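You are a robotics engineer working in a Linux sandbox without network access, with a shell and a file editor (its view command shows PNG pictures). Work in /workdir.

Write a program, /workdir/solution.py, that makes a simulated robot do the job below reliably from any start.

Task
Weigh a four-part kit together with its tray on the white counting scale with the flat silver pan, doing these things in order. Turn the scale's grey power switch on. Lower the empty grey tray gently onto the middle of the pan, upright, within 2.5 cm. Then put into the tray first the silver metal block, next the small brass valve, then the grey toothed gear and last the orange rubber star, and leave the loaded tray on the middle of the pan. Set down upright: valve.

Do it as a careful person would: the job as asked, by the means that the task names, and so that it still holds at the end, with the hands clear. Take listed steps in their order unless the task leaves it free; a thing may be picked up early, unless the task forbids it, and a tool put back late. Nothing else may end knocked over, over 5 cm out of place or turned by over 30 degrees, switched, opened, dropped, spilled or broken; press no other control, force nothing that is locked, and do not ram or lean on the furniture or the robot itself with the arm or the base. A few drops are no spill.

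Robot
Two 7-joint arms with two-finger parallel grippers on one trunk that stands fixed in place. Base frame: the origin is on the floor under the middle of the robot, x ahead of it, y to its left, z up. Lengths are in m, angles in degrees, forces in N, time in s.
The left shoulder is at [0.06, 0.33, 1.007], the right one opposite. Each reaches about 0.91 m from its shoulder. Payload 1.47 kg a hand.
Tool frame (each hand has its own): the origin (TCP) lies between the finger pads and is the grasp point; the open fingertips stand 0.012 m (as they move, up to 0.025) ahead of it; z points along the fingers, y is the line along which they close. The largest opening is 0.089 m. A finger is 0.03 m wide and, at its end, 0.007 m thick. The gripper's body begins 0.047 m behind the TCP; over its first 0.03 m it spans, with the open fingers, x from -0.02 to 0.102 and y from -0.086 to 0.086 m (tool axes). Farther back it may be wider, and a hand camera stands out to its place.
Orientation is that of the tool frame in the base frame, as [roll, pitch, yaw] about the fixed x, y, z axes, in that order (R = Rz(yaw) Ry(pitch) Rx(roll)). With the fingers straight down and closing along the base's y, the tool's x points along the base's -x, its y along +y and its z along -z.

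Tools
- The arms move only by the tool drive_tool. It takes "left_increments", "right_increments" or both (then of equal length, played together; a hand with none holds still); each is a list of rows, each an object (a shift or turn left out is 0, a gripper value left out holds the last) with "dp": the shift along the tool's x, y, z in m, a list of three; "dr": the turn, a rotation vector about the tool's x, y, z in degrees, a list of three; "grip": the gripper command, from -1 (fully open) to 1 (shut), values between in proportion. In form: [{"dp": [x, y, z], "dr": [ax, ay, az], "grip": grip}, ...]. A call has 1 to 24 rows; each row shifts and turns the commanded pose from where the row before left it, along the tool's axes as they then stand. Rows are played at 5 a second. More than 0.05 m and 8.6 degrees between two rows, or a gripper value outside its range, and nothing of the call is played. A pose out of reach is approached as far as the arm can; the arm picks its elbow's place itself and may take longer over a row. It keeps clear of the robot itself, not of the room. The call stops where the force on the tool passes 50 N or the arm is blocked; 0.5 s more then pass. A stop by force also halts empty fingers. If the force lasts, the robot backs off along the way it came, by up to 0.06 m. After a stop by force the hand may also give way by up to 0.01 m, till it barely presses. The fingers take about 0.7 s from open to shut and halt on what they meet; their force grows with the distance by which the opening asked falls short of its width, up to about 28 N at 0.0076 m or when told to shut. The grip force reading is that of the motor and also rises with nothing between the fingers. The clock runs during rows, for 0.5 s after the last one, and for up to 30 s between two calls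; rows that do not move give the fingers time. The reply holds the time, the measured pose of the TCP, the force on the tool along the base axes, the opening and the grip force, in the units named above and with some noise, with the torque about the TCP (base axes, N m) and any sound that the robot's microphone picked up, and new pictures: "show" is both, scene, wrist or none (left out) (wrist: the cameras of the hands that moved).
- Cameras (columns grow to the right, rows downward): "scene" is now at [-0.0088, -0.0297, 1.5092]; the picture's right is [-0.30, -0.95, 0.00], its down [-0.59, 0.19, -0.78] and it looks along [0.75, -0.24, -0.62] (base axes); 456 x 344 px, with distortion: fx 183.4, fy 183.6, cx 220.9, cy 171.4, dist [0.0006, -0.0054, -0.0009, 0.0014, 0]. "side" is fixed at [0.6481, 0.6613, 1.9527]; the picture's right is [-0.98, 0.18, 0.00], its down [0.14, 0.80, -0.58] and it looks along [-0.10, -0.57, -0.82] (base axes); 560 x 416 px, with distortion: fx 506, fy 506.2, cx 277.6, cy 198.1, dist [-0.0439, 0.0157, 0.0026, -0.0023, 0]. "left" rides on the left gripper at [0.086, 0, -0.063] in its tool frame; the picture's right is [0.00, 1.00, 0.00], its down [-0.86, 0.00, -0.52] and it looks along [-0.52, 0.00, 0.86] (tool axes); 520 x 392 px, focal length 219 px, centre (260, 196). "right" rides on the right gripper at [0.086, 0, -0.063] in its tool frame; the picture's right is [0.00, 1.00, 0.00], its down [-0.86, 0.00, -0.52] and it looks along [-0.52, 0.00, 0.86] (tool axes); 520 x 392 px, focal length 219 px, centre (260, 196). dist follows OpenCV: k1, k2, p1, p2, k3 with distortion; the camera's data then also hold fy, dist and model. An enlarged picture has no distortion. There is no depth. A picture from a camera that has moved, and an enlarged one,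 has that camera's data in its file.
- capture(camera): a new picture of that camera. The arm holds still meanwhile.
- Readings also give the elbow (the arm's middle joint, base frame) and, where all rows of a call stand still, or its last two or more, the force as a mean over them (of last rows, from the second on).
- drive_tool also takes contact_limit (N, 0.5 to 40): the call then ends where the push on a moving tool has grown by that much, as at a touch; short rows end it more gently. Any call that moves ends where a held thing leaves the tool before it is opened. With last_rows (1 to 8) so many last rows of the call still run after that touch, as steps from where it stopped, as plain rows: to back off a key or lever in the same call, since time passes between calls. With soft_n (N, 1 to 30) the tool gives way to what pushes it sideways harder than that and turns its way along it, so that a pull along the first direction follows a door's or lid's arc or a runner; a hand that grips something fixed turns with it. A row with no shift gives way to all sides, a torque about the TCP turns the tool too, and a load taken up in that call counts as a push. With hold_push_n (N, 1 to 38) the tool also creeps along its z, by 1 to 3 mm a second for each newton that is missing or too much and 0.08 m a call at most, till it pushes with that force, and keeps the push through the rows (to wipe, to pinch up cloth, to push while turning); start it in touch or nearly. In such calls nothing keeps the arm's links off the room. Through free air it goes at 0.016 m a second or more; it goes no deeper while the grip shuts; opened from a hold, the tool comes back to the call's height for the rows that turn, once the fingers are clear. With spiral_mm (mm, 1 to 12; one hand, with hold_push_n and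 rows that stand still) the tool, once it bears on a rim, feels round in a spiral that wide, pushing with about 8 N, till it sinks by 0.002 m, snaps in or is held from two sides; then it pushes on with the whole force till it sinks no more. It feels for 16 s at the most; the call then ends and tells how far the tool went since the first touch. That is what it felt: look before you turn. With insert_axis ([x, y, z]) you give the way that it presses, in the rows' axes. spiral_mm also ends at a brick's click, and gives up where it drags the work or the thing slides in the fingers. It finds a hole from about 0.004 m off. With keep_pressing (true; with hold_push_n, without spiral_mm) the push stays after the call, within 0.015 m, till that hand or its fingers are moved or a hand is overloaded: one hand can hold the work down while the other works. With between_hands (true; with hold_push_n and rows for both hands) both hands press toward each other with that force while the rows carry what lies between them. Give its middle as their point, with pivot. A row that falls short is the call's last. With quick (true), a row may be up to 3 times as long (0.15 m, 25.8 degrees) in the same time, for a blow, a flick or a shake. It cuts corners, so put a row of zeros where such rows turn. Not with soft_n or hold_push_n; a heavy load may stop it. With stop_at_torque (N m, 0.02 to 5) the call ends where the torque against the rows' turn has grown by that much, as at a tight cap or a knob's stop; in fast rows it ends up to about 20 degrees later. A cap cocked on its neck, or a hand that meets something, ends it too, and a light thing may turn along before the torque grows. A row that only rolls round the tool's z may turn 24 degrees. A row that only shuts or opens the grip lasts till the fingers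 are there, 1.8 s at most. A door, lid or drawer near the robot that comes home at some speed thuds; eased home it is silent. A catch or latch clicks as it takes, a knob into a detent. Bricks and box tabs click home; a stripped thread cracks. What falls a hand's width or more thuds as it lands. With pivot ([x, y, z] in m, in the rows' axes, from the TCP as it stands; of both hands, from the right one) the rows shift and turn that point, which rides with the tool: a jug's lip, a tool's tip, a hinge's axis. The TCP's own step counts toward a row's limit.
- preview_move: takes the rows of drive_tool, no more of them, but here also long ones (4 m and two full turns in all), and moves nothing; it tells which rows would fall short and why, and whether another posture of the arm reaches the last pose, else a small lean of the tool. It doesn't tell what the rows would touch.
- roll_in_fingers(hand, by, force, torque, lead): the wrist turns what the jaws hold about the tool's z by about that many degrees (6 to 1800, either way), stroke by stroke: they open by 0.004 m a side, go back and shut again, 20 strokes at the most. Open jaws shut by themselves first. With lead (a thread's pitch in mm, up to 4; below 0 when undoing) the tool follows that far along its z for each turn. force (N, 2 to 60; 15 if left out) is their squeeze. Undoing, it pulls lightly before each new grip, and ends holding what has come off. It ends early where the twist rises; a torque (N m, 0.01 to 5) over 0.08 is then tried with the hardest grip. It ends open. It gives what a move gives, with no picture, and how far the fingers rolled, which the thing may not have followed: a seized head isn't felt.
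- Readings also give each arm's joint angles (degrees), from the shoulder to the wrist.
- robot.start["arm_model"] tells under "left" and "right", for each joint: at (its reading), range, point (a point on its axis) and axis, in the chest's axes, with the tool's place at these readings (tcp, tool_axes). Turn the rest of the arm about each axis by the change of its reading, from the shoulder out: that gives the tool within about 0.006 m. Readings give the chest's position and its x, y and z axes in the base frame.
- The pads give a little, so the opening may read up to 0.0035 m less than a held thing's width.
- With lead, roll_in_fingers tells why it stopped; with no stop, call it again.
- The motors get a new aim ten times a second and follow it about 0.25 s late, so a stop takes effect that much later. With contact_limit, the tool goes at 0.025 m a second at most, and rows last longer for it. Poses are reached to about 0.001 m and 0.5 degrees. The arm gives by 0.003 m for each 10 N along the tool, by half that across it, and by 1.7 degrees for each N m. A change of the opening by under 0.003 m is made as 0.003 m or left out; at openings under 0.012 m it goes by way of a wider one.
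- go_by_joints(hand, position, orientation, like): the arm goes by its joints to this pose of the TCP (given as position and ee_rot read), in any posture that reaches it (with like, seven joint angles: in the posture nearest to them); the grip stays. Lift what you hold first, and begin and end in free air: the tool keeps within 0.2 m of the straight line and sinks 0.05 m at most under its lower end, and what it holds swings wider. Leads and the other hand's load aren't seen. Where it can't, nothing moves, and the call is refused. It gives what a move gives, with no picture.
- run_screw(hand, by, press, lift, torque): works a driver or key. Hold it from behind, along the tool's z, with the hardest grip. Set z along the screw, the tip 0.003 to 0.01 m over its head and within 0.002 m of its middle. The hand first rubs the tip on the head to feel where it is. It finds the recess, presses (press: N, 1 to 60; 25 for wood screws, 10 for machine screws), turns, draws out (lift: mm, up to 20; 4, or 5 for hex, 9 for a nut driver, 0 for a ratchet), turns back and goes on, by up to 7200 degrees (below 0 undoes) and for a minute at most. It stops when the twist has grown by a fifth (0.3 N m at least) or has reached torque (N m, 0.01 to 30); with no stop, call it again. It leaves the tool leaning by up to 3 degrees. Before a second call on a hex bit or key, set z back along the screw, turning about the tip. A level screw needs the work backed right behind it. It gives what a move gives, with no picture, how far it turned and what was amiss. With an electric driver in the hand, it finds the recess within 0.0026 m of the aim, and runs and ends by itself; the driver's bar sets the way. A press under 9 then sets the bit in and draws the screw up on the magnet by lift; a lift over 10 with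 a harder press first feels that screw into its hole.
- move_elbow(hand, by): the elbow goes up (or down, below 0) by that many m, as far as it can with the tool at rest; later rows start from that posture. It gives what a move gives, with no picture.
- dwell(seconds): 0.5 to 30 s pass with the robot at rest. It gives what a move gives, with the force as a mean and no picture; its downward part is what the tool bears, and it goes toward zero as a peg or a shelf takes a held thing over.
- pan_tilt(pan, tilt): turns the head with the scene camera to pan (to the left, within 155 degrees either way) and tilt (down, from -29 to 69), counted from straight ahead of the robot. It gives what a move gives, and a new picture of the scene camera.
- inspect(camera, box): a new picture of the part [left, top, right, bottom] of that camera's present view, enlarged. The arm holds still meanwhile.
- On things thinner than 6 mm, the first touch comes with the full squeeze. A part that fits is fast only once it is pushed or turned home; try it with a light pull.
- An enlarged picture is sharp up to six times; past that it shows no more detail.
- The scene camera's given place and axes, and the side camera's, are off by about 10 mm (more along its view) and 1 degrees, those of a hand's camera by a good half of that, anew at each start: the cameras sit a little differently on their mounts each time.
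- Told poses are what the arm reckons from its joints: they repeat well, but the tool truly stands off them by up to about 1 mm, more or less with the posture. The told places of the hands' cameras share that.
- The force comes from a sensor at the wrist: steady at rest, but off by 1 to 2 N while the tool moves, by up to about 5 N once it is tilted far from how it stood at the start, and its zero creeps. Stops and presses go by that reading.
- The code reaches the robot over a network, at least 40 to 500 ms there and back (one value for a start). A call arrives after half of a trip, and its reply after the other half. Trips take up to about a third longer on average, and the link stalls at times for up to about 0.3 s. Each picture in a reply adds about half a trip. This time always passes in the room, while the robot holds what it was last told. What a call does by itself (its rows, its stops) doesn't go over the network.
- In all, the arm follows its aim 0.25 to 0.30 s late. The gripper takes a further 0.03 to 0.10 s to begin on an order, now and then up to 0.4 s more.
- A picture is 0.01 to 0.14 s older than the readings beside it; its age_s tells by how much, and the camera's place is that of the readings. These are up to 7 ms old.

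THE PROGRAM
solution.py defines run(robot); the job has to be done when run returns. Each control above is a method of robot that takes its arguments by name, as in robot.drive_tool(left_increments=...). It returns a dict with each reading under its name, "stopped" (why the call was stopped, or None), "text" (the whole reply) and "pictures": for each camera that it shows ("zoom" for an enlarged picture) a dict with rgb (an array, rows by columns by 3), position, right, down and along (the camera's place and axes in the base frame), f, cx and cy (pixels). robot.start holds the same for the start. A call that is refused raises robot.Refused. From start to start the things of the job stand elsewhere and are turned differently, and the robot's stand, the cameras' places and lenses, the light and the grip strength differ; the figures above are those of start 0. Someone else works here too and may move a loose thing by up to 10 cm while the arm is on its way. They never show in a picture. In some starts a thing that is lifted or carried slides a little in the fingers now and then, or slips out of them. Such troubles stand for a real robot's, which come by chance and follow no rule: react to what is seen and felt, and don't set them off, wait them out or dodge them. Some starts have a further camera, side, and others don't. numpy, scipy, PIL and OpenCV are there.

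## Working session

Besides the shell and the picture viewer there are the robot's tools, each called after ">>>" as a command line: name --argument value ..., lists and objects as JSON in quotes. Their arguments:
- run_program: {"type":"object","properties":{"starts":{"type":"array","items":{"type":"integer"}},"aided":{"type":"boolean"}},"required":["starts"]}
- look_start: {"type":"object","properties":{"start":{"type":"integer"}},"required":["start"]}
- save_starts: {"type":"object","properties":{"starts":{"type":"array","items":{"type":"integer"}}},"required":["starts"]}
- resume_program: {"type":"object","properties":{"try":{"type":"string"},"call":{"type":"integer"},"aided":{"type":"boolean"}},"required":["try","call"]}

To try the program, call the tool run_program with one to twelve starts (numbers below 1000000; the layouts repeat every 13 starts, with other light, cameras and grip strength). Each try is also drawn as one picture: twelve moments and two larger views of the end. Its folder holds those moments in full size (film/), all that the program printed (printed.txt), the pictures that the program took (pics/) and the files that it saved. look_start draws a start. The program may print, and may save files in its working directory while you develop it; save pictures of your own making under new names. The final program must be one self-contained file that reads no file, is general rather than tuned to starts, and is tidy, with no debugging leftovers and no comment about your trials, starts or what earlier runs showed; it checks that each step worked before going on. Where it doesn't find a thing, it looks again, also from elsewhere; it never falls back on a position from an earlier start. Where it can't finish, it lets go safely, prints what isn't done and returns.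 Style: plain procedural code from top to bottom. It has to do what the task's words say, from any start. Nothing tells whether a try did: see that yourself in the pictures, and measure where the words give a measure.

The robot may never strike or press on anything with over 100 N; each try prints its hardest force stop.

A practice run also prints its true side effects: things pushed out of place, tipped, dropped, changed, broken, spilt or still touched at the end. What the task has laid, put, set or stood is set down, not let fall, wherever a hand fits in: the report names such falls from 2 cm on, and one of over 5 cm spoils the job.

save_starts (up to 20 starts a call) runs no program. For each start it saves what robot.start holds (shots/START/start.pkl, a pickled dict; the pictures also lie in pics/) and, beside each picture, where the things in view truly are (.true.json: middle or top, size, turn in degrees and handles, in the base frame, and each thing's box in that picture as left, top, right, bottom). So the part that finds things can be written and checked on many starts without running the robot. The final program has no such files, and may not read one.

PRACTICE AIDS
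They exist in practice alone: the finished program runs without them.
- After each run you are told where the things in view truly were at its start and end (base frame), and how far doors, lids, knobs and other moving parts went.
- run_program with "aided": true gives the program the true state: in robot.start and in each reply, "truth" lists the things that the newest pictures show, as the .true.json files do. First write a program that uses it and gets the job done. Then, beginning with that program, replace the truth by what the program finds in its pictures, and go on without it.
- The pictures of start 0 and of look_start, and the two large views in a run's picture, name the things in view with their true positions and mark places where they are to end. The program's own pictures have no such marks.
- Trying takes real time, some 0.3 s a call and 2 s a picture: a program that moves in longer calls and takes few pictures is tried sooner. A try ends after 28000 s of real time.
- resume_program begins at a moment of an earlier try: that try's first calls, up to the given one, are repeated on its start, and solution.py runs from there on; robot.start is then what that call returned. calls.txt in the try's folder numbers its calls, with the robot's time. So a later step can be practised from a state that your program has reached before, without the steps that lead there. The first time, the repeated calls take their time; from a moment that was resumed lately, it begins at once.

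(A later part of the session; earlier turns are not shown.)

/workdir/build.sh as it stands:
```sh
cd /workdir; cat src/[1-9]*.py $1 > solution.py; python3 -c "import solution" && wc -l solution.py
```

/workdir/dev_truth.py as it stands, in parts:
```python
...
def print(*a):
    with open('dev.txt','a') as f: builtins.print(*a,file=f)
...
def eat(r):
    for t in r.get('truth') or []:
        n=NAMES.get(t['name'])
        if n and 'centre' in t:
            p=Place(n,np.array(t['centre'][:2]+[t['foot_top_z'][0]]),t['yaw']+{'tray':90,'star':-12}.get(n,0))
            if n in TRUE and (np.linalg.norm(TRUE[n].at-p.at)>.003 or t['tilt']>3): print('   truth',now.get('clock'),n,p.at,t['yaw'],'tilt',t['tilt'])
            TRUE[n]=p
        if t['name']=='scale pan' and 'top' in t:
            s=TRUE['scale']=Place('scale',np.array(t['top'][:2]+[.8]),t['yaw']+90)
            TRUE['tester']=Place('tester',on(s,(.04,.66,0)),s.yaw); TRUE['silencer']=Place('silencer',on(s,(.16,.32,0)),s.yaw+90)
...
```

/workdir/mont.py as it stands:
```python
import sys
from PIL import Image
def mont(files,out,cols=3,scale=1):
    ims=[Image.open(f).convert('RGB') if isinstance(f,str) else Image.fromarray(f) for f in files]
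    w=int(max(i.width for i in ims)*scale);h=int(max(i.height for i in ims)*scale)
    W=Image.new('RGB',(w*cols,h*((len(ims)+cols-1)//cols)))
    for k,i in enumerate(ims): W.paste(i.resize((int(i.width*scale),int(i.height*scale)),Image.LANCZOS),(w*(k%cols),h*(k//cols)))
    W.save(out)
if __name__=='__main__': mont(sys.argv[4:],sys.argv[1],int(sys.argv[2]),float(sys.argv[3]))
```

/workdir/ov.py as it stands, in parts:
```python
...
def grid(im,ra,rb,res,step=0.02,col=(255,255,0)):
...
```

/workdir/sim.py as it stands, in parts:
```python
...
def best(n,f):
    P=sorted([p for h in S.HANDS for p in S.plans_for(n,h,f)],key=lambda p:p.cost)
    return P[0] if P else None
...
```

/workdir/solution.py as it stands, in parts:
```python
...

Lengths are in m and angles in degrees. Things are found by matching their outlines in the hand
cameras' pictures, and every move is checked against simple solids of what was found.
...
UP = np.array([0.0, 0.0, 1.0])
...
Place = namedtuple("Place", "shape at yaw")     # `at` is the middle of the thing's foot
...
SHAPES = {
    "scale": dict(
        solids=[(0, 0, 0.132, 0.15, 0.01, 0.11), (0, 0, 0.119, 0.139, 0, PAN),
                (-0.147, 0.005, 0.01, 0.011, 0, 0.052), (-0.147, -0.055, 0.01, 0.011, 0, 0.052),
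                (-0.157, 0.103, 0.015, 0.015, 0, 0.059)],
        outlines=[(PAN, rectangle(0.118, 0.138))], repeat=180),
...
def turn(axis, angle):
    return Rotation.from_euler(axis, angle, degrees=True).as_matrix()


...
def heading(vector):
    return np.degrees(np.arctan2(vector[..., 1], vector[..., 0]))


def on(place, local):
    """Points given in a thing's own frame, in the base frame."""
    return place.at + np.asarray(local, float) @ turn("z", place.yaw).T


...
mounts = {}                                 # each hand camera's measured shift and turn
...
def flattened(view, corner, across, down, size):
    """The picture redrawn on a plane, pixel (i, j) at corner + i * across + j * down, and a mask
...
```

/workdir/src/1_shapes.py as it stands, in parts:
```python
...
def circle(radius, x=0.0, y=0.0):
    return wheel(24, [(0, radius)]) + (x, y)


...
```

>>> run_program --starts '[4,6,7,8,9,10,11,12]' --aided true

```text
start 4: the program ran to its end; ended at 374 s after 169 calls; force stops 0; side effects: none; picture: runs/013_start4/film.png
truly, at the start (base frame, m): counting scale power switch middle [0.476, 0.053, 0.843], turned to 0.0 degrees (shut 0.0, open 90.0); counting tray middle [0.502, -0.303, 0.82], turned -90.0 degrees; scale pan top [0.63, -0.05, 0.926], turned -90.0 degrees; valve block middle [0.712, 0.172, 0.822], turned -100.0 degrees; counting tray top [0.502, -0.303, 0.804], turned -90.0 degrees; poppet valve middle [0.66, 0.285, 0.82], turned 120.0 degrees; hardened pump gear middle [0.481, 0.576, 0.809], turned -101.0 degrees; coupling spider middle [0.612, 0.165, 0.807], turned -47.0 degrees; counting scale sample button middle [0.479, -0.105, 0.84], slid to -0.0 (shut 0.0, open 0.004); counting scale tare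 button middle [0.479, -0.045, 0.84], slid to -0.0 (shut 0.0, open 0.004); scale pan middle [0.63, -0.05, 0.921], slid to -0.0 (shut 0.0, open 0.005)
truly, at the end (base frame, m): counting scale power switch middle [0.476, 0.053, 0.843], turned to 90.0 degrees (shut 0.0, open 90.0); counting tray middle [0.63, -0.049, 0.945], turned 0.0 degrees; scale pan top [0.63, -0.05, 0.925], turned -90.0 degrees; valve block middle [0.658, -0.09, 0.952], turned 0.0 degrees; counting tray top [0.63, -0.049, 0.929], turned 0.0 degrees; poppet valve middle [0.671, -0.002, 0.949], turned 120.0 degrees; hardened pump gear middle [0.603, -0.018, 0.938], turned -135.0 degrees; coupling spider middle [0.59, -0.093, 0.936], turned 6.0 degrees; air decay tester sealing pad middle [0.67, 0.61, 1.06], slid to 0.0 (shut 0.0, open 0.08)
truly, parts that move: counting scale power switch turns from 0 (shut) to 90 (open) degrees: 0 at the start, 0 to 90 on the way, 90 at the end; counting scale sample button slides from 0 (shut) to 4 (open) mm: -0 at the start, -0 to -0 on the way, -0 at the end; counting scale tare button slides from 0 (shut) to 4 (open) mm: -0 at the start, -0 to -0 on the way, -0 at the end; scale pan slides from 0 (shut) to 5 (open) mm: -0 at the start, -0 to 0.5 on the way, 0.5 at the end; air decay tester sealing pad slides from 0 (shut) to 80 (open) mm: 0 at the start, 0 to 0 on the way, 0 at the end; air decay tester test button slides from 0 (shut) to 4 (open) mm: -0 at the start, -0 to -0 on the way, -0 at the end; length gauge power switch turns from 0 (shut) to 90 (open) degrees: 0 at the start, 0 to 0 on the way, 0 at the end; length gauge probe slides from 0 (shut) to 80 (open) mm: 0 at the start, 0 to 0 on the way, 0 at the end

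start 6: the program ran to its end; ended at 312 s after 159 calls; force stops 0; side effects: none; picture: runs/013_start6/film.png
truly, at the start (base frame, m): counting scale power switch middle [0.444, -0.37, 0.843], turned to 0.0 degrees (shut 0.0, open 90.0); counting tray middle [0.325, -0.807, 0.82], turned -135.0 degrees; scale pan top [0.481, -0.552, 0.926], turned -135.0 degrees; valve block middle [0.779, -0.246, 0.822], turned -71.0 degrees; counting tray top [0.325, -0.807, 0.804], turned -135.0 degrees; poppet valve middle [0.553, -0.266, 0.82], turned -14.0 degrees; hardened pump gear middle [0.619, -0.108, 0.809], turned 138.0 degrees; coupling spider middle [0.672, -0.409, 0.807], turned -101.0 degrees; poppet stem middle [0.553, -0.266, 0.854], slid to -0.0 (shut 0.0, open 0.008); scale pan middle [0.481, -0.552, 0.921], slid to -0.0 (shut 0.0, open 0.005); counting scale tare button middle [0.377, -0.441, 0.84], slid to -0.0 (shut 0.0, open 0.004); counting scale sample button middle [0.335, -0.483, 0.84], slid to -0.0 (shut 0.0, open 0.004)
truly, at the end (base frame, m): counting scale power switch middle [0.445, -0.369, 0.843], turned to 90.0 degrees (shut 0.0, open 90.0); counting tray middle [0.481, -0.552, 0.945], turned -45.0 degrees; scale pan top [0.481, -0.552, 0.925], turned -135.0 degrees; valve block middle [0.483, -0.6, 0.952], turned -135.0 degrees; counting tray top [0.481, -0.552, 0.929], turned -45.0 degrees; poppet valve middle [0.546, -0.549, 0.949], turned -65.0 degrees; hardened pump gear middle [0.487, -0.513, 0.938], turned 75.0 degrees; coupling spider middle [0.422, -0.555, 0.936], turned -154.0 degrees; scale pan middle [0.481, -0.552, 0.92], slid to 0.0005 (shut 0.0, open 0.005); poppet stem middle [0.546, -0.549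, 0.983], slid to -0.0 (shut 0.0, open 0.008); counting scale sample button middle [0.335, -0.483, 0.84], slid to -0.0 (shut 0.0, open 0.004); counting scale tare button middle [0.377, -0.441, 0.84], slid to -0.0 (shut 0.0, open 0.004)
truly, parts that move: counting scale power switch turns from 0 (shut) to 90 (open) degrees: 0 at the start, 0 to 90 on the way, 90 at the end; poppet stem slides from 0 (shut) to 8 (open) mm: -0 at the start, -0 to -0 on the way, -0 at the end; scale pan slides from 0 (shut) to 5 (open) mm: -0 at the start, -0 to 0.6 on the way, 0.5 at the end; counting scale tare button slides from 0 (shut) to 4 (open) mm: -0 at the start, -0 to -0 on the way, -0 at the end; counting scale sample button slides from 0 (shut) to 4 (open) mm: -0 at the start, -0 to -0 on the way, -0 at the end; length gauge power switch turns from 0 (shut) to 90 (open) degrees: 0 at the start, 0 to 0 on the way, 0 at the end; length gauge probe slides from 0 (shut) to 80 (open) mm: 0 at the start, 0 to 0 on the way, 0 at the end; coils drawer slides from 0 (shut) to 359 (open) mm: 0 at the start, 0 to 0 on the way, 0 at the end

start 7: the program ran to its end; ended at 90 s after 58 calls; force stops 0; side effects: none; picture: runs/013_start7/film.png
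truly, at the start (base frame, m): counting scale power switch middle [0.326, -0.147, 0.843], turned to 0.0 degrees (shut 0.0, open 90.0); counting tray middle [0.381, -0.561, 0.82], turned -90.0 degrees; scale pan top [0.48, -0.25, 0.926], turned -90.0 degrees; valve block middle [0.55, 0.173, 0.822], turned -140.0 degrees; counting tray top [0.381, -0.561, 0.804], turned -90.0 degrees; poppet valve middle [0.31, -0.21, 0.82], turned 45.0 degrees; hardened pump gear middle [0.376, -0.057, 0.809], turned -48.0 degrees; coupling spider middle [0.371, 0.14, 0.807], turned -131.0 degrees; scale pan middle [0.48, -0.25, 0.921], slid to -0.0 (shut 0.0, open 0.005); poppet stem middle [0.31, -0.21, 0.854], slid to -0.0 (shut 0.0, open 0.008); counting scale sample button middle [0.329, -0.305, 0.84], slid to -0.0 (shut 0.0, open 0.004); counting scale tare button middle [0.329, -0.245, 0.84], slid to -0.0 (shut 0.0, open 0.004)
truly, at the end (base frame, m): counting scale power switch middle [0.326, -0.147, 0.843], turned to 0.0 degrees (shut 0.0, open 90.0); counting tray middle [0.381, -0.561, 0.82], turned -90.0 degrees; scale pan top [0.48, -0.25, 0.926], turned -90.0 degrees; valve block middle [0.55, 0.173, 0.822], turned -140.0 degrees; counting tray top [0.381, -0.561, 0.804], turned -90.0 degrees; poppet valve middle [0.31, -0.21, 0.82], turned 45.0 degrees; hardened pump gear middle [0.376, -0.057, 0.809], turned -48.0 degrees; coupling spider middle [0.371, 0.14, 0.807], turned -131.0 degrees; air decay tester sealing pad middle [0.52, 0.41, 1.06], slid to 0.0 (shut 0.0, open 0.08); air decay tester test button middle [0.369, 0.455, 0.841], slid to -0.0 (shut 0.0, open 0.004); counting scale sample button middle [0.329, -0.305, 0.84], slid to -0.0 (shut 0.0,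 open 0.004)
truly, parts that move: counting scale power switch turns from 0 (shut) to 90 (open) degrees: 0 at the start, 0 to 0 on the way, 0 at the end; scale pan slides from 0 (shut) to 5 (open) mm: -0 at the start, -0 to -0 on the way, -0 at the end; poppet stem slides from 0 (shut) to 8 (open) mm: -0 at the start, -0 to -0 on the way, -0 at the end; counting scale sample button slides from 0 (shut) to 4 (open) mm: -0 at the start, -0 to -0 on the way, -0 at the end; counting scale tare button slides from 0 (shut) to 4 (open) mm: -0 at the start, -0 to -0 on the way, -0 at the end; air decay tester sealing pad slides from 0 (shut) to 80 (open) mm: 0 at the start, 0 to 0 on the way, 0 at the end; air decay tester test button slides from 0 (shut) to 4 (open) mm: -0 at the start, -0 to -0 on the way, -0 at the end; length gauge power switch turns from 0 (shut) to 90 (open) degrees: 0 at the start, 0 to 0 on the way, 0 at the end

start 8: the program ran to its end; ended at 369 s after 187 calls; force stops 0; side effects: none; picture: runs/013_start8/film.png
truly, at the start (base frame, m): counting scale power switch middle [0.476, 0.053, 0.843], turned to 0.0 degrees (shut 0.0, open 90.0); counting tray middle [0.646, -0.292, 0.82], turned -90.0 degrees; scale pan top [0.63, -0.05, 0.926], turned -90.0 degrees; valve block middle [0.482, 0.473, 0.822], turned -146.0 degrees; counting tray top [0.646, -0.292, 0.804], turned -90.0 degrees; poppet valve middle [0.542, 0.143, 0.82], turned 70.0 degrees; hardened pump gear middle [0.655, 0.262, 0.809], turned -170.0 degrees; coupling spider middle [0.565, 0.294, 0.807], turned 165.0 degrees; poppet stem middle [0.542, 0.143, 0.854], slid to -0.0 (shut 0.0, open 0.008); counting scale sample button middle [0.479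, -0.105, 0.84], slid to -0.0 (shut 0.0, open 0.004); counting scale tare button middle [0.479, -0.045, 0.84], slid to -0.0 (shut 0.0, open 0.004); scale pan middle [0.63, -0.05, 0.921], slid to -0.0 (shut 0.0, open 0.005)
truly, at the end (base frame, m): counting scale power switch middle [0.476, 0.053, 0.843], turned to 90.0 degrees (shut 0.0, open 90.0); counting tray middle [0.631, -0.051, 0.945], turned 0.0 degrees; scale pan top [0.63, -0.05, 0.925], turned -90.0 degrees; valve block middle [0.659, -0.092, 0.952], turned 180.0 degrees; counting tray top [0.631, -0.051, 0.929], turned 0.0 degrees; poppet valve middle [0.67, -0.003, 0.949], turned 164.0 degrees; hardened pump gear middle [0.603, -0.019, 0.938], turned -175.0 degrees; coupling spider middle [0.591, -0.095, 0.936], turned -177.0 degrees; air decay tester sealing pad middle [0.67, 0.61, 1.06], slid to 0.0 (shut 0.0, open 0.08)
truly, parts that move: counting scale power switch turns from 0 (shut) to 90 (open) degrees: 0 at the start, 0 to 90 on the way, 90 at the end; poppet stem slides from 0 (shut) to 8 (open) mm: -0 at the start, -0 to -0 on the way, -0 at the end; counting scale sample button slides from 0 (shut) to 4 (open) mm: -0 at the start, -0 to -0 on the way, -0 at the end; counting scale tare button slides from 0 (shut) to 4 (open) mm: -0 at the start, -0 to -0 on the way, -0 at the end; scale pan slides from 0 (shut) to 5 (open) mm: -0 at the start, -0 to 0.6 on the way, 0.5 at the end; air decay tester sealing pad slides from 0 (shut) to 80 (open) mm: 0 at the start, 0 to 0 on the way, 0 at the end; air decay tester test button slides from 0 (shut) to 4 (open) mm: -0 at the start, -0 to -0 on the way, -0 at the end; length gauge power switch turns from 0 (shut) to 90 (open) degrees: 0 at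 the start, 0 to 0 on the way, 0 at the end

start 9: the program ran to its end; ended at 356 s after 184 calls; force stops 0; side effects: none; picture: runs/013_start9/film.png
truly, at the start (base frame, m): counting scale power switch middle [0.476, 0.003, 0.843], turned to 0.0 degrees (shut 0.0, open 90.0); counting tray middle [0.72, -0.428, 0.82], turned -90.0 degrees; scale pan top [0.63, -0.1, 0.926], turned -90.0 degrees; valve block middle [0.576, 0.255, 0.822], turned -27.0 degrees; counting tray top [0.72, -0.428, 0.804], turned -90.0 degrees; poppet valve middle [0.412, 0.336, 0.82], turned -46.0 degrees; hardened pump gear middle [0.614, 0.127, 0.809], turned -157.0 degrees; coupling spider middle [0.665, 0.285, 0.807], turned -81.0 degrees; counting scale sample button middle [0.479, -0.155, 0.84], slid to -0.0 (shut 0.0, open 0.004); counting scale tare button middle [0.479, -0.095, 0.84], slid to -0.0 (shut 0.0, open 0.004); scale pan middle [0.63, -0.1, 0.921], slid to -0.0 (shut 0.0, open 0.005); poppet stem middle [0.412, 0.336, 0.854], slid to -0.0 (shut 0.0, open 0.008)
truly, at the end (base frame, m): counting scale power switch middle [0.476, 0.004, 0.843], turned to 90.0 degrees (shut 0.0, open 90.0); counting tray middle [0.63, -0.101, 0.945], turned 0.0 degrees; scale pan top [0.63, -0.1, 0.925], turned -90.0 degrees; valve block middle [0.667, -0.133, 0.952], turned -90.0 degrees; counting tray top [0.63, -0.101, 0.929], turned 0.0 degrees; poppet valve middle [0.674, -0.054, 0.949], turned -110.0 degrees; hardened pump gear middle [0.608, -0.07, 0.938], turned 49.0 degrees; coupling spider middle [0.594, -0.146, 0.936], turned -93.0 degrees; air decay tester sealing pad middle [0.67, 0.56, 1.06], slid to 0.0 (shut 0.0, open 0.08);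 air decay tester test button middle [0.519, 0.605, 0.841], slid to -0.0 (shut 0.0, open 0.004)
truly, parts that move: counting scale power switch turns from 0 (shut) to 90 (open) degrees: 0 at the start, 0 to 90 on the way, 90 at the end; counting scale sample button slides from 0 (shut) to 4 (open) mm: -0 at the start, -0 to -0 on the way, -0 at the end; counting scale tare button slides from 0 (shut) to 4 (open) mm: -0 at the start, -0 to -0 on the way, -0 at the end; scale pan slides from 0 (shut) to 5 (open) mm: -0 at the start, -0 to 0.5 on the way, 0.5 at the end; poppet stem slides from 0 (shut) to 8 (open) mm: -0 at the start, -0 to -0 on the way, -0 at the end; air decay tester sealing pad slides from 0 (shut) to 80 (open) mm: 0 at the start, 0 to 0 on the way, 0 at the end; air decay tester test button slides from 0 (shut) to 4 (open) mm: -0 at the start, -0 to -0 on the way, -0 at the end; length gauge power switch turns from 0 (shut) to 90 (open) degrees: 0 at the start, 0 to 0 on the way, 0 at the end

start 10: the program ran to its end; ended at 390 s after 188 calls; force stops 0; side effects: none; picture: runs/013_start10/film.png
truly, at the start (base frame, m): counting scale power switch middle [0.476, 0.003, 0.843], turned to 0.0 degrees (shut 0.0, open 90.0); counting tray middle [0.593, -0.342, 0.82], turned -90.0 degrees; scale pan top [0.63, -0.1, 0.926], turned -90.0 degrees; valve block middle [0.508, 0.327, 0.822], turned -143.0 degrees; counting tray top [0.593, -0.342, 0.804], turned -90.0 degrees; poppet valve middle [0.628, 0.102, 0.82], turned 87.0 degrees; hardened pump gear middle [0.412, 0.26, 0.809], turned 90.0 degrees; coupling spider middle [0.468, 0.157, 0.807], turned -9.0 degrees; counting scale sample button middle [0.479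, -0.155, 0.84], slid to -0.0 (shut 0.0, open 0.004); counting scale tare button middle [0.479, -0.095, 0.84], slid to -0.0 (shut 0.0, open 0.004); scale pan middle [0.63, -0.1, 0.921], slid to -0.0 (shut 0.0, open 0.005); poppet stem middle [0.628, 0.102, 0.854], slid to -0.0 (shut 0.0, open 0.008)
truly, at the end (base frame, m): counting scale power switch middle [0.476, 0.004, 0.843], turned to 90.0 degrees (shut 0.0, open 90.0); counting tray middle [0.63, -0.1, 0.945], turned 0.0 degrees; scale pan top [0.63, -0.1, 0.925], turned -90.0 degrees; valve block middle [0.658, -0.14, 0.952], turned -180.0 degrees; counting tray top [0.63, -0.1, 0.929], turned 0.0 degrees; poppet valve middle [0.67, -0.052, 0.949], turned 161.0 degrees; hardened pump gear middle [0.602, -0.067, 0.938], turned 95.0 degrees; coupling spider middle [0.59, -0.144, 0.936], turned -67.0 degrees; air decay tester sealing pad middle [0.67, 0.56, 1.06], slid to 0.0 (shut 0.0, open 0.08); air decay tester test button middle [0.519, 0.605, 0.841], slid to -0.0 (shut 0.0, open 0.004)
truly, parts that move: counting scale power switch turns from 0 (shut) to 90 (open) degrees: 0 at the start, 0 to 90 on the way, 90 at the end; counting scale sample button slides from 0 (shut) to 4 (open) mm: -0 at the start, -0 to -0 on the way, -0 at the end; counting scale tare button slides from 0 (shut) to 4 (open) mm: -0 at the start, -0 to -0 on the way, -0 at the end; scale pan slides from 0 (shut) to 5 (open) mm: -0 at the start, -0 to 0.5 on the way, 0.5 at the end; poppet stem slides from 0 (shut) to 8 (open) mm: -0 at the start, -0 to -0 on the way, -0 at the end; air decay tester sealing pad slides from 0 (shut) to 80 (open) mm: 0 at the start, 0 to 0 on the way, 0 at the end; air decay tester test button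 slides from 0 (shut) to 4 (open) mm: -0 at the start, -0 to -0 on the way, -0 at the end; length gauge power switch turns from 0 (shut) to 90 (open) degrees: 0 at the start, 0 to 0 on the way, 0 at the end

start 11: the program ran to its end; ended at 296 s after 160 calls; force stops 0; side effects: none; picture: runs/013_start11/film.png
truly, at the start (base frame, m): counting scale power switch middle [0.444, -0.37, 0.843], turned to 0.0 degrees (shut 0.0, open 90.0); counting tray middle [0.381, -0.791, 0.82], turned -135.0 degrees; scale pan top [0.481, -0.552, 0.926], turned -135.0 degrees; valve block middle [0.682, -0.144, 0.822], turned -115.0 degrees; counting tray top [0.381, -0.791, 0.804], turned -135.0 degrees; poppet valve middle [0.503, -0.313, 0.82], turned 58.0 degrees; hardened pump gear middle [0.784, -0.019, 0.809], turned 135.0 degrees; coupling spider middle [0.626, -0.352, 0.807], turned 96.0 degrees; scale pan middle [0.481, -0.552, 0.921], slid to -0.0 (shut 0.0, open 0.005); counting scale sample button middle [0.335, -0.484, 0.84], slid to -0.0 (shut 0.0, open 0.004); counting scale tare button middle [0.377, -0.441, 0.84], slid to -0.0 (shut 0.0, open 0.004); poppet stem middle [0.503, -0.313, 0.854], slid to -0.0 (shut 0.0, open 0.008)
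truly, at the end (base frame, m): counting scale power switch middle [0.445, -0.369, 0.843], turned to 89.5 degrees (shut 0.0, open 90.0); counting tray middle [0.481, -0.552, 0.945], turned -45.0 degrees; scale pan top [0.481, -0.552, 0.925], turned -135.0 degrees; valve block middle [0.472, -0.6, 0.952], turned 135.0 degrees; counting tray top [0.481, -0.552, 0.929], turned -45.0 degrees; poppet valve middle [0.543, -0.553, 0.949], turned -48.0 degrees; hardened pump gear middle [0.483, -0.51, 0.938], turned 80.0 degrees; coupling spider middle [0.42, -0.557, 0.936], turned 42.0 degrees; scale pan middle [0.481, -0.552, 0.92], slid to 0.0005 (shut 0.0, open 0.005); poppet stem middle [0.543, -0.553, 0.983], slid to -0.0 (shut 0.0, open 0.008); counting scale sample button middle [0.335, -0.484, 0.84], slid to -0.0 (shut 0.0, open 0.004); counting scale tare button middle [0.377, -0.441, 0.84], slid to -0.0 (shut 0.0, open 0.004)
truly, parts that move: counting scale power switch turns from 0 (shut) to 90 (open) degrees: 0 at the start, 0 to 89.5 on the way, 89.5 at the end; scale pan slides from 0 (shut) to 5 (open) mm: -0 at the start, -0 to 0.6 on the way, 0.5 at the end; counting scale sample button slides from 0 (shut) to 4 (open) mm: -0 at the start, -0 to -0 on the way, -0 at the end; counting scale tare button slides from 0 (shut) to 4 (open) mm: -0 at the start, -0 to -0 on the way, -0 at the end; poppet stem slides from 0 (shut) to 8 (open) mm: -0 at the start, -0 to -0 on the way, -0 at the end; length gauge power switch turns from 0 (shut) to 90 (open) degrees: 0 at the start, 0 to 0 on the way, 0 at the end; length gauge probe slides from 0 (shut) to 80 (open) mm: 0 at the start, 0 to 0 on the way, 0 at the end; coils drawer slides from 0 (shut) to 359 (open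) mm: 0 at the start, 0 to 0 on the way, 0 at the end

start 12: the program ran to its end; ended at 335 s after 188 calls; force stops 0; side effects: none; picture: runs/013_start12/film.png
truly, at the start (base frame, m): counting scale power switch middle [0.526, 0.053, 0.843], turned to 0.0 degrees (shut 0.0, open 90.0); counting tray middle [0.718, -0.36, 0.82], turned -90.0 degrees; scale pan top [0.68, -0.05, 0.926], turned -90.0 degrees; valve block middle [0.55, 0.181, 0.822], turned 13.0 degrees; counting tray top [0.718, -0.36, 0.804], turned -90.0 degrees; poppet valve middle [0.723, 0.269, 0.82], turned -69.0 degrees; hardened pump gear middle [0.549, 0.438, 0.809], turned -171.0 degrees; coupling spider middle [0.799, 0.153, 0.807], turned 1.0 degrees; counting scale tare button middle [0.529, -0.045, 0.84], slid to -0.0 (shut 0.0, open 0.004); counting scale sample button middle [0.529, -0.105, 0.84], slid to -0.0 (shut 0.0, open 0.004); scale pan middle [0.68, -0.05, 0.921], slid to -0.0 (shut 0.0, open 0.005)
truly, at the end (base frame, m): counting scale power switch middle [0.526, 0.054, 0.843], turned to 90.0 degrees (shut 0.0, open 90.0); counting tray middle [0.681, -0.051, 0.945], turned 0.0 degrees; scale pan top [0.68, -0.05, 0.925], turned -90.0 degrees; valve block middle [0.717, -0.082, 0.952], turned 90.0 degrees; counting tray top [0.681, -0.051, 0.929], turned 0.0 degrees; poppet valve middle [0.727, -0.003, 0.949], turned -60.0 degrees; hardened pump gear middle [0.653, -0.019, 0.938], turned 179.0 degrees; coupling spider middle [0.644, -0.095, 0.936], turned 52.0 degrees
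truly, parts that move: counting scale power switch turns from 0 (shut) to 90 (open) degrees: 0 at the start, 0 to 90 on the way, 90 at the end; counting scale tare button slides from 0 (shut) to 4 (open) mm: -0 at the start, -0 to -0 on the way, -0 at the end; counting scale sample button slides from 0 (shut) to 4 (open) mm: -0 at the start, -0 to -0 on the way, -0 at the end; scale pan slides from 0 (shut) to 5 (open) mm: -0 at the start, -0 to 0.5 on the way, 0.5 at the end; length gauge power switch turns from 0 (shut) to 90 (open) degrees: 0 at the start, 0 to 0 on the way, 0 at the end; length gauge probe slides from 0 (shut) to 80 (open) mm: 0 at the start, 0 to 0 on the way, 0 at the end; poppet stem slides from 0 (shut) to 8 (open) mm: -0 at the start, -0 to -0 on the way, -0 at the end; coils drawer slides from 0 (shut) to 359 (open) mm: 0 at the start, 0 to 0 on the way, 0 at the end
```

```bash
cd /workdir
for s in 4 6 8 9 10 11 12; do echo == $s; grep -e 'slid' -e missed -e slipped -e 'left the' -e 'tilt [1-9]' -e short -e click runs/013_start$s/dev.txt | grep -v 'slid \[ *-\?[01]\. *-\?[01]\. *-\?[01]\.\]' | cut -c1-150 | awk '/short/{n++;next}{print}END{print n" short"}'; done
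```

```text
== 4
   stop 116.6 right  the torque grew by the amount ['heard: click'] [0.4509, 0.0459, 0.8478] [-3.2, -0.3, 1.2] 0.0116
   truth 167.9 tray [ 0.628 -0.05   0.954] 0.0 tilt 1
   in hand: slid [ 0. -0. -3.] put z 0.9596
   truth 312.6 gear [ 0.602 -0.018  0.957] -135.0 tilt 1
   truth 351.5 star [ 0.589 -0.093  0.96 ] 5.0 tilt 1
6 short
== 6
   stop 101.7 right  the torque grew by the amount ['heard: click'] [0.4227, -0.3569, 0.8474] [-1.5, -0.2, -1.1] 0.012
   in hand: slid [ 1.  0. -2.] put z 0.9596
 short
== 8
   stop 111.1 right  the torque grew by the amount ['heard: click'] [0.4512, 0.0463, 0.8469] [-0.4, -0.7, -3.0] 0.0119
   truth 158.0 tray [ 0.631 -0.051  0.954] 0.0 tilt 1
   in hand: slid [ 1. -0. -2.] put z 0.9596
missed the star
   truth 346.0 star [ 0.592 -0.095  0.958] -177.0 tilt 1
6 short
== 9
   stop 99.5 right  the torque grew by the amount ['heard: click'] [0.4516, -0.0037, 0.8477] [1.1, 0.2, -0.8] 0.012
   truth 141.4 tray [ 0.63  -0.101  0.953] 0.0 tilt 1
   in hand: slid [ 0. -0. -2.] put z 0.9596
missed the gear
   truth 294.1 gear [ 0.607 -0.07   0.96 ] 50.0 tilt 1
   in hand: slid [ 2. -1. -0.] put z 0.9554
 short
== 10
   stop 106.8 right  the torque grew by the amount ['heard: click'] [0.4519, -0.0044, 0.8481] [0.7, -0.7, 2.0] 0.0115
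   truth 152.7 tray [ 0.63  -0.102  0.955] 0.0 tilt 1
   in hand: slid [ 1. -1. -2.] put z 0.9596
   in hand: slid [-1. -0. -2.] put z 0.9661
missed the gear
 short
== 11
   stop 94.5 right  the torque grew by the amount ['heard: click'] [0.4231, -0.3581, 0.8475] [-0.9, -0.8, -2.4] 0.0119
   truth 136.9 tray [ 0.48  -0.551  0.952] -45.0 tilt 1
   in hand: slid [-0. -0. -4.] put z 0.9596
   truth 280.3 star [ 0.418 -0.559  0.957] 42.0 tilt 1
   in hand: slid [-0. -0. -2.] put z 0.9563
 short
== 12
   stop 100.6 right  the torque grew by the amount ['heard: click'] [0.5012, 0.0466, 0.8477] [0.3, 0.8, -1.3] 0.0119
missed the valve
8 short
```

```bash
cd /workdir && cat > src/4_find.py <<'E'
# ---------------------------------------------------------------- finding things

Sighting = namedtuple("Sighting", "score place")


def edge_field(view, corner, step, size):
    """The edges of a picture redrawn on a level plane, as their doubled direction with a length
    of about 1 on any clear edge, be it faint or strong."""
    image, seen = flattened(view, corner, (step, 0, 0), (0, step, 0), size)
    if not seen.any():
        return None
    image = cv2.GaussianBlur(np.sqrt(image.astype(np.float32) + 10), (0, 0), 0.7)
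    dx, dy = cv2.Scharr(image, -1, 1, 0) / 32, cv2.Scharr(image, -1, 0, 1) / 32
    power = (dx * dx + dy * dy).sum(2)
    level = cv2.dilate(power, np.ones((3, 3))) + 3 * np.median(power[seen]) + 0.001
    return np.dstack([(dx * dx - dy * dy).sum(2), 2 * (dx * dy).sum(2)]) * (seen / level)[..., None]


def outline_points(corners, step):
    """Points along an outline, with its doubled normal direction and the length that each stands for."""
    rows = []
    for a, b in zip(corners, np.roll(corners, -1, 0)):
        count = int(np.linalg.norm(b - a) / step * 2) + 1
        rows += [(*(a + (b - a) * (k + 0.5) / count), np.radians(2 * heading(b - a) + 180),
                  np.linalg.norm(b - a) / count) for k in range(count)]
    return np.array(rows)


def stencil(points, yaw, step, half):
    """The edge field that an outline with this yaw would give."""
    pixels = points[:, :2] @ turn("z", yaw)[:2, :2].T / step + half
    angle = points[:, 2] + np.radians(2 * yaw)
    value = np.column_stack([np.cos(angle), np.sin(angle)]) * points[:, 3:] / points[:, 3].sum()
    image = np.zeros((2 * half + 1, 2 * half + 1, 2), np.float32)
    for corner in ((0, 0), (0, 1), (1, 0), (1, 1)):
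        cell = pixels.astype(int) + corner
        np.add.at(image, (cell[:, 1], cell[:, 0]), value * (1 - abs(pixels - cell)).prod(1, keepdims=True))
    return image


def radius_of(shape):
    return max(np.linalg.norm(corners, axis=1).max() for _, corners in SHAPES[shape]["outlines"])


def match(shape, views, middle, reach, step, yaws):
    """How well the shape's outlines fit the pictures for each yaw and each place on a level grid
    round `middle`, as [yaw, y, x], from the views that show it best."""
    outlines = [(height, outline_points(corners, step)) for height, corners in SHAPES[shape]["outlines"]]
    half, cells = int(radius_of(shape) / step) + 2, int(reach / step)
    corner, size = middle - (half + cells) * step * np.array([1, 1, 0]), (2 * (half + cells) + 1,) * 2
    fields = [[edge_field(view, corner + height * UP, step, size) for height, _ in outlines] for view in views]
    fields = [field for field in fields if all(plane is not None for plane in field)]
    lengths = np.sqrt([points[:, 3].sum() for _, points in outlines])
    scores = np.zeros((len(yaws), 2 * cells + 1, 2 * cells + 1), np.float32)
    for k, yaw in enumerate(yaws if fields else []):
        stencils = [stencil(points, yaw, step, half) * float(length / lengths.sum())
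                    for (_, points), length in zip(outlines, lengths)]
        fits = [sum(cv2.matchTemplate(plane, image, cv2.TM_CCORR) for plane, image in zip(field, stencils))
                for field in fields]
        scores[k] = np.sort(fits, 0)[-min(3, (len(views) + 1) // 2):].mean(0)
    return scores


def best_fit(shape, views, middle, reach, step, yaws):
    """The best place on the grid, taken as the middle of its peak."""
    scores = match(shape, views, middle, reach, step, yaws)
    peak = np.array(np.unravel_index(scores.argmax(), scores.shape))
    cells = np.argwhere(scores >= scores.max() - 0.1 * abs(scores.max()))
    cells = cells[(abs(cells - peak) <= 3).all(1)]
    k, y, x = np.average(cells, 0, scores[tuple(cells.T)] - 0.9 * scores.max() + 1e-6)
    at = middle + step * np.array([x - int(reach / step), y - int(reach / step), 0])
    return Sighting(scores.max(), Place(shape, at, np.interp(k, range(len(yaws)), yaws)))


def sight(shape, views, middle, reach, step=None):
    """Searches for a shape that stands as high as `middle`, first coarsely and then finely."""
    radius, repeat = radius_of(shape), SHAPES[shape]["repeat"]
    step = step or 0.001 + radius / 80
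    swing = np.degrees(1.5 * step / radius)
    rough = best_fit(shape, views, middle, reach, step, np.arange(0, repeat or 1, swing))
    yaws = rough.place.yaw + (swing * np.linspace(-1, 1, 9) if repeat else np.zeros(1))
    fine = best_fit(shape, views, rough.place.at, 3 * step, step / 2, yaws)
    return Sighting(rough.score, fine.place)


def locate(name, views, around=None, reach=0.13):
    pass


E
cat > vt.py <<'E'
# offline vision tests on logs
import pickle,sys,time,numpy as np,glob
import solution as S
LOGS={0:'008_start0',1:'009_start1',2:'009_start2',3:'009_start3',5:'009_start5',**{k:'013_start%d'%k for k in(4,6,7,8,9,10,11,12)}}
def load(d):
    D=pickle.load(open('runs/%s/log.pkl'%LOGS.get(d,d),'rb'));S.mounts.clear();S.mounts.update(D['mounts'])
    for e in D['log']: e['truth']={k:S.Place(*v) for k,v in e['truth'].items()}
    return D['log']
def survey_views(L):
    out=[e for e in L if e['clock']>0]
    n=next((i for i in range(1,len(out)) if i>=10 or(i>=7 and out[i]['clock']-out[i-1]['clock']>14 and out[i-1]['view']['camera']=='left')),len(out))
    return out[:n],out[n:]
def err(p,t):
    rep=S.SHAPES[p.shape]['repeat'] or 360
    return '%5.1f %5.1f %4.0f'%(*(1000*(p.at-t.at))[:2],(p.yaw-t.yaw+rep/2)%rep-rep/2 if rep<360 else 0)
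E
cat > t1.py <<'E'
from vt import *
for s in range(13):
    L=load(s);sv,_=survey_views(L);V=[e['view'] for e in sv];T=sv[-1]['truth'];sc=T['scale'];out=[];t=time.time()
    for n in('scale','tray')+S.KIT:
        mid,reach=(sc.at+[.01,-.015,0],.04) if n=='scale' else (S.on(sc,(0,-.3,0)),.2) if n=='tray' else (S.on(sc,(-.05,.3,0)),.38)
        f=S.sight(n,V,mid,reach);out.append('%s %.2f %s'%(n[:2],f.score,err(f.place,T[n])))
    print('%2d'%s,len(V),' | '.join(out),'%.0fs'%(time.time()-t),flush=True)
E
sh build.sh dev_truth.py; python3 t1.py
```

```text
1032 solution.py
 0 10 sc 0.26 -11.2  -2.1    0 | tr 0.53  -0.1  -0.2   -0 | bl 0.71  -0.6  -1.2   -0 | va 0.54  -0.2  -0.2    0 | ge 0.39   0.4  -0.0    3 | st 0.53   0.5  -0.5   21 30s
 1 10 sc 0.26  -1.9  -1.0   -0 | tr 0.57  -1.5   0.5    0 | bl 0.75  -0.2  -0.2   -0 | va 0.53  -1.2   0.2    0 | ge 0.37  -0.2   0.5    3 | st 0.45  -0.6   0.2   21 29s
 2 10 sc 0.26   0.2  -1.5    0 | tr 0.62   0.7   0.6    0 | bl 0.67   0.3  -0.7    0 | va 0.48  -0.2  -0.1    0 | ge 0.38  -0.6   0.7    3 | st 0.52  -0.2   0.8   21 28s
 3 10 sc 0.28   0.0  -0.8    0 | tr 0.46   0.4  -0.2   -0 | bl 0.67  -0.5  -1.1    0 | va 0.49  -0.6  -1.0    0 | ge 0.34   1.0   0.6    3 | st 0.47  -0.0  -1.2   21 33s
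 4 10 sc 0.27 -17.9   0.2   -0 | tr 0.52   0.3   0.9    0 | bl 0.74  -1.1   0.2    0 | va 0.63   0.3  -0.7    0 | ge 0.36  -0.3   0.2    3 | st 0.50  -0.2  -0.2   21 30s
 5 10 sc 0.26  -1.8  -1.4   -0 | tr 0.56  -0.6   0.2    0 | bl 0.74  -1.0  -0.3    0 | va 0.60  -0.5  -0.0    0 | ge 0.38  -1.3   0.0    4 | st 0.53  -1.5   0.2   21 30s
 6 10 sc 0.25  -0.5   0.9    0 | tr 0.58  -1.1   1.0   -0 | bl 0.68  -0.8  -0.8   -0 | va 0.54  -0.1  -0.2    0 | ge 0.35  -0.4  -0.8    2 | st 0.48  -0.7  -0.0   21 31s
 7 9 sc 0.25  -0.5  -1.9   -0 | tr 0.44  -0.2   0.0    0 | bl 0.60  -0.0  -0.7   -1 | va 0.50  -0.2   1.1    0 | ge 0.44   0.4   0.3    3 | st 0.49  -0.0  -0.1   21 25s
 8 10 sc 0.25 -23.3  -2.1   -0 | tr 0.47  -1.6  -0.6   -0 | bl 0.63  -0.3   0.1    0 | va 0.55  -0.1  -0.2    0 | ge 0.43  -0.0   0.2    3 | st 0.56  -0.4   0.3   21 28s
 9 10 sc 0.32  -1.5   0.5   -0 | tr 0.56   0.3   1.2    0 | bl 0.71  -0.2   0.0   -0 | va 0.46   1.0   1.1    0 | ge 0.43   0.5   1.2    3 | st 0.51  -0.1   1.0   21 24s
10 10 sc 0.27  -4.6  -1.7   -0 | tr 0.41  -2.8   1.3   -0 | bl 0.66  -0.6  -1.0    0 | va 0.56  -1.0   0.0    0 | ge 0.39  -0.6   0.1    3 | st 0.56  -0.9   0.2   21 27s
11 10 sc 0.28  -0.6   1.7    0 | tr 0.39   0.0   0.7   -0 | bl 0.73  -0.2  -0.6    0 | va 0.58   0.2  -0.9    0 | ge 0.30   1.2   0.2    3 | st 0.49   0.9  -0.3   21 31s
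12 10 sc 0.26  -1.8  -0.7    0 | tr 0.61  -0.4   0.9   -0 | bl 0.68  -0.3  -0.3   -0 | va 0.54  -0.3  -0.1    0 | ge 0.38  -0.6   0.7    2 | st 0.56  -0.2   0.2   22 27s
```

```bash
cd /workdir
sed -i "s/'star':-12/'star':9/" dev_truth.py
cat > t1.py <<'E'
from vt import *
import cv2
from ov import grid
from mont import mont
def avg(h,ru,rv,res=.0005):
    acc=0;cnt=0
    for s in range(13):
        L=load(s);sv,_=survey_views(L);sc=sv[-1]['truth']['scale'];R=S.turn('z',sc.yaw)
        for e in sv:
            im,seen=S.flattened(e['view'],S.on(sc,(ru[0],rv[0],h)),R[:,1]*res,R[:,0]*res,(int((rv[1]-rv[0])/res),int((ru[1]-ru[0])/res)))
            g=cv2.GaussianBlur(np.sqrt(im.astype('f4')+10),(0,0),1);p=(cv2.Scharr(g,-1,1,0)**2+cv2.Scharr(g,-1,0,1)**2).sum(2)/1024
            acc=acc+seen*p/(cv2.dilate(p,np.ones((5,5)))+.002);cnt=cnt+seen
    a=acc/np.maximum(cnt,1);return a
ru,rv=(-.19,.17),(-.2,.2)
A={h:avg(h,ru,rv) for h in(.126,.122,.11,.003)}
for h in(.126,.122):
    a=A[h];pu=a[:,200:600].mean(1);pv=a[200:560].mean(0)
    from scipy.signal import find_peaks
    print(h,'u',[(round(ru[0]+k*.0005,4),round(pu[k],2)) for k in find_peaks(pu,prominence=.04)[0]],'v',[(round(rv[0]+k*.0005,4),round(pv[k],2)) for k in find_peaks(pv,prominence=.04)[0]])
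mont([grid(cv2.cvtColor((A[h]*330).clip(0,255).astype('u1'),cv2.COLOR_GRAY2RGB),rv,ru,.0005,.04) for h in(.126,.003)],'v/m.png',2,.9)
E
python3 t1.py | sed 's/np.float..//g'
```

```text
0.126 u [((-0.189), (0.38)), ((-0.1745), (0.35)), ((-0.1645), (0.39)), ((-0.1615), (0.42)), ((-0.158), (0.44)), ((-0.1555), (0.44)), ((-0.1525), (0.46)), ((-0.1495), (0.37)), ((-0.1455), (0.43)), ((-0.14), (0.51)), ((-0.136), (0.55)), ((-0.1295), (0.55)), ((-0.1255), (0.46)), ((-0.1195), (0.52)), ((-0.1115), (0.24)), ((0.112), (0.27)), ((0.118), (0.51)), ((0.124), (0.5)), ((0.1565), (0.38))] v [((-0.199), (0.42)), ((-0.1865), (0.37)), ((-0.172), (0.65)), ((-0.168), (0.59)), ((-0.156), (0.6)), ((-0.1465), (0.48)), ((-0.1445), (0.47)), ((-0.1395), (0.48)), ((-0.1365), (0.45)), ((-0.1315), (0.24)), ((0.133), (0.26)), ((0.14), (0.45)), ((0.1475), (0.57)), ((0.152), (0.55)), ((0.156), (0.58)), ((0.1685), (0.49)), ((0.1755), (0.4)), ((0.1865), (0.39)), ((0.1985), (0.41))]
0.122 u [((-0.189), (0.39)), ((-0.1725), (0.37)), ((-0.156), (0.43)), ((-0.1535), (0.42)), ((-0.1505), (0.43)), ((-0.144), (0.4)), ((-0.1395), (0.5)), ((-0.136), (0.58)), ((-0.1305), (0.62)), ((-0.121), (0.39)), ((-0.118), (0.49)), ((-0.0885), (0.24)), ((0.114), (0.26)), ((0.1205), (0.56)), ((0.1265), (0.51)), ((0.159), (0.37))] v [((-0.199), (0.43)), ((-0.193), (0.37)), ((-0.1865), (0.38)), ((-0.17), (0.65)), ((-0.166), (0.59)), ((-0.1535), (0.58)), ((-0.1485), (0.6)), ((-0.1445), (0.47)), ((-0.1415), (0.48)), ((-0.1375), (0.44)), ((-0.134), (0.37)), ((-0.13), (0.23)), ((0.1305), (0.27)), ((0.1345), (0.3)), ((0.1385), (0.39)), ((0.1475), (0.62)), ((0.1525), (0.54)), ((0.1565), (0.55)), ((0.167), (0.48)), ((0.174), (0.41)), ((0.186), (0.4)), ((0.189), (0.38)), ((0.1985), (0.43))]
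```

View /workdir/v/m.png

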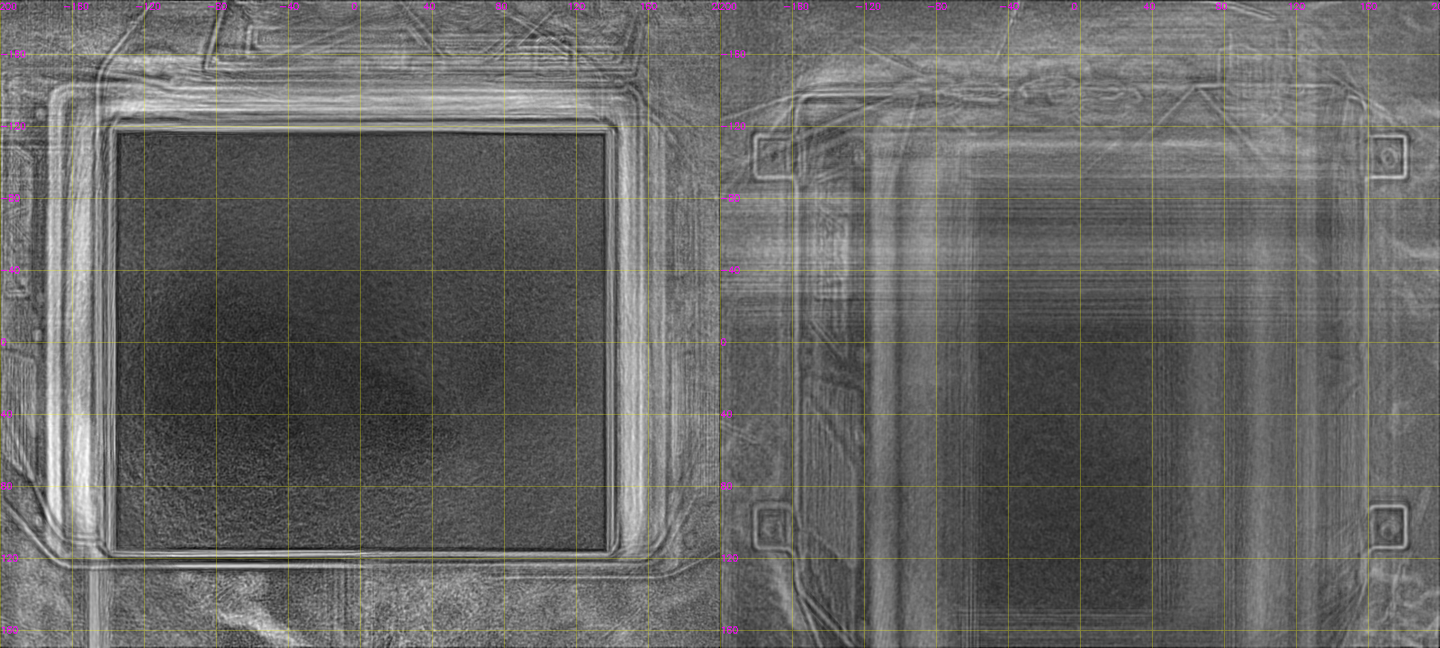

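```bash
cd /workdir && sh build.sh dev_truth.py && cat > t1.py <<'E'
from vt import *
import cv2
from ov import grid
from mont import mont
LL={}
def avg(n,h,r,res):
    acc=0;cnt=0;col=0
    for s in range(13):
        L=load(s);sv,rest=survey_views(L)
        for e in sv+rest:
            t=e['truth'][n]
            if s in(0,1,2,3,4,5,6,7,8,9,10,11,12) and n=='star': t=t._replace(yaw=t.yaw+21)
            if abs(t.at[2]-.8)>.002 and abs(t.at[2]-.928)>.004: continue
            if np.linalg.norm(e['view']['position']-t.at)>(.42 if n in('tray','tester') else .3 ): continue
            R=S.turn('z',t.yaw);N=int(2*r/res)
            im,seen=S.flattened(e['view'],S.on(t,(-r,-r,h)),R[:,0]*res,R[:,1]*res,(N,N))
            g=cv2.GaussianBlur(np.sqrt(im.astype('f4')+10),(0,0),1);p=(cv2.Scharr(g,-1,1,0)**2+cv2.Scharr(g,-1,0,1)**2).sum(2)/1024
            acc=acc+seen*p**.5;cnt=cnt+seen;col=col+im*seen[...,None].astype('f4')
    a=acc/np.maximum(cnt,1);im=cv2.cvtColor((a/np.percentile(a,99.7)*255).clip(0,255).astype('u1'),cv2.COLOR_GRAY2RGB)
    for hh,c in S.SHAPES[n]['outlines']:
        if abs(hh-h)<.003:
            for p in S.outline_points(c,res*12): cv2.circle(im,tuple(np.round((p[:2]+r)/res).astype(int).tolist()),1,(255,0,0),-1)
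    return im
mont([avg('tray',.04,.11,.0005),avg('block',.045,.044,.0002),avg('valve',.04,.022,.0001),avg('valve',.056,.022,.0001),avg('gear',.012,.033,.00015),avg('gear',.018,.033,.00015),avg('star',.014,.033,.00015),avg('tester',.116,.11,.0005)],'v/m.png',4,.85)
E
python3 t1.py | sed 's/np.float..//g'
```

```text
1032 solution.py
```

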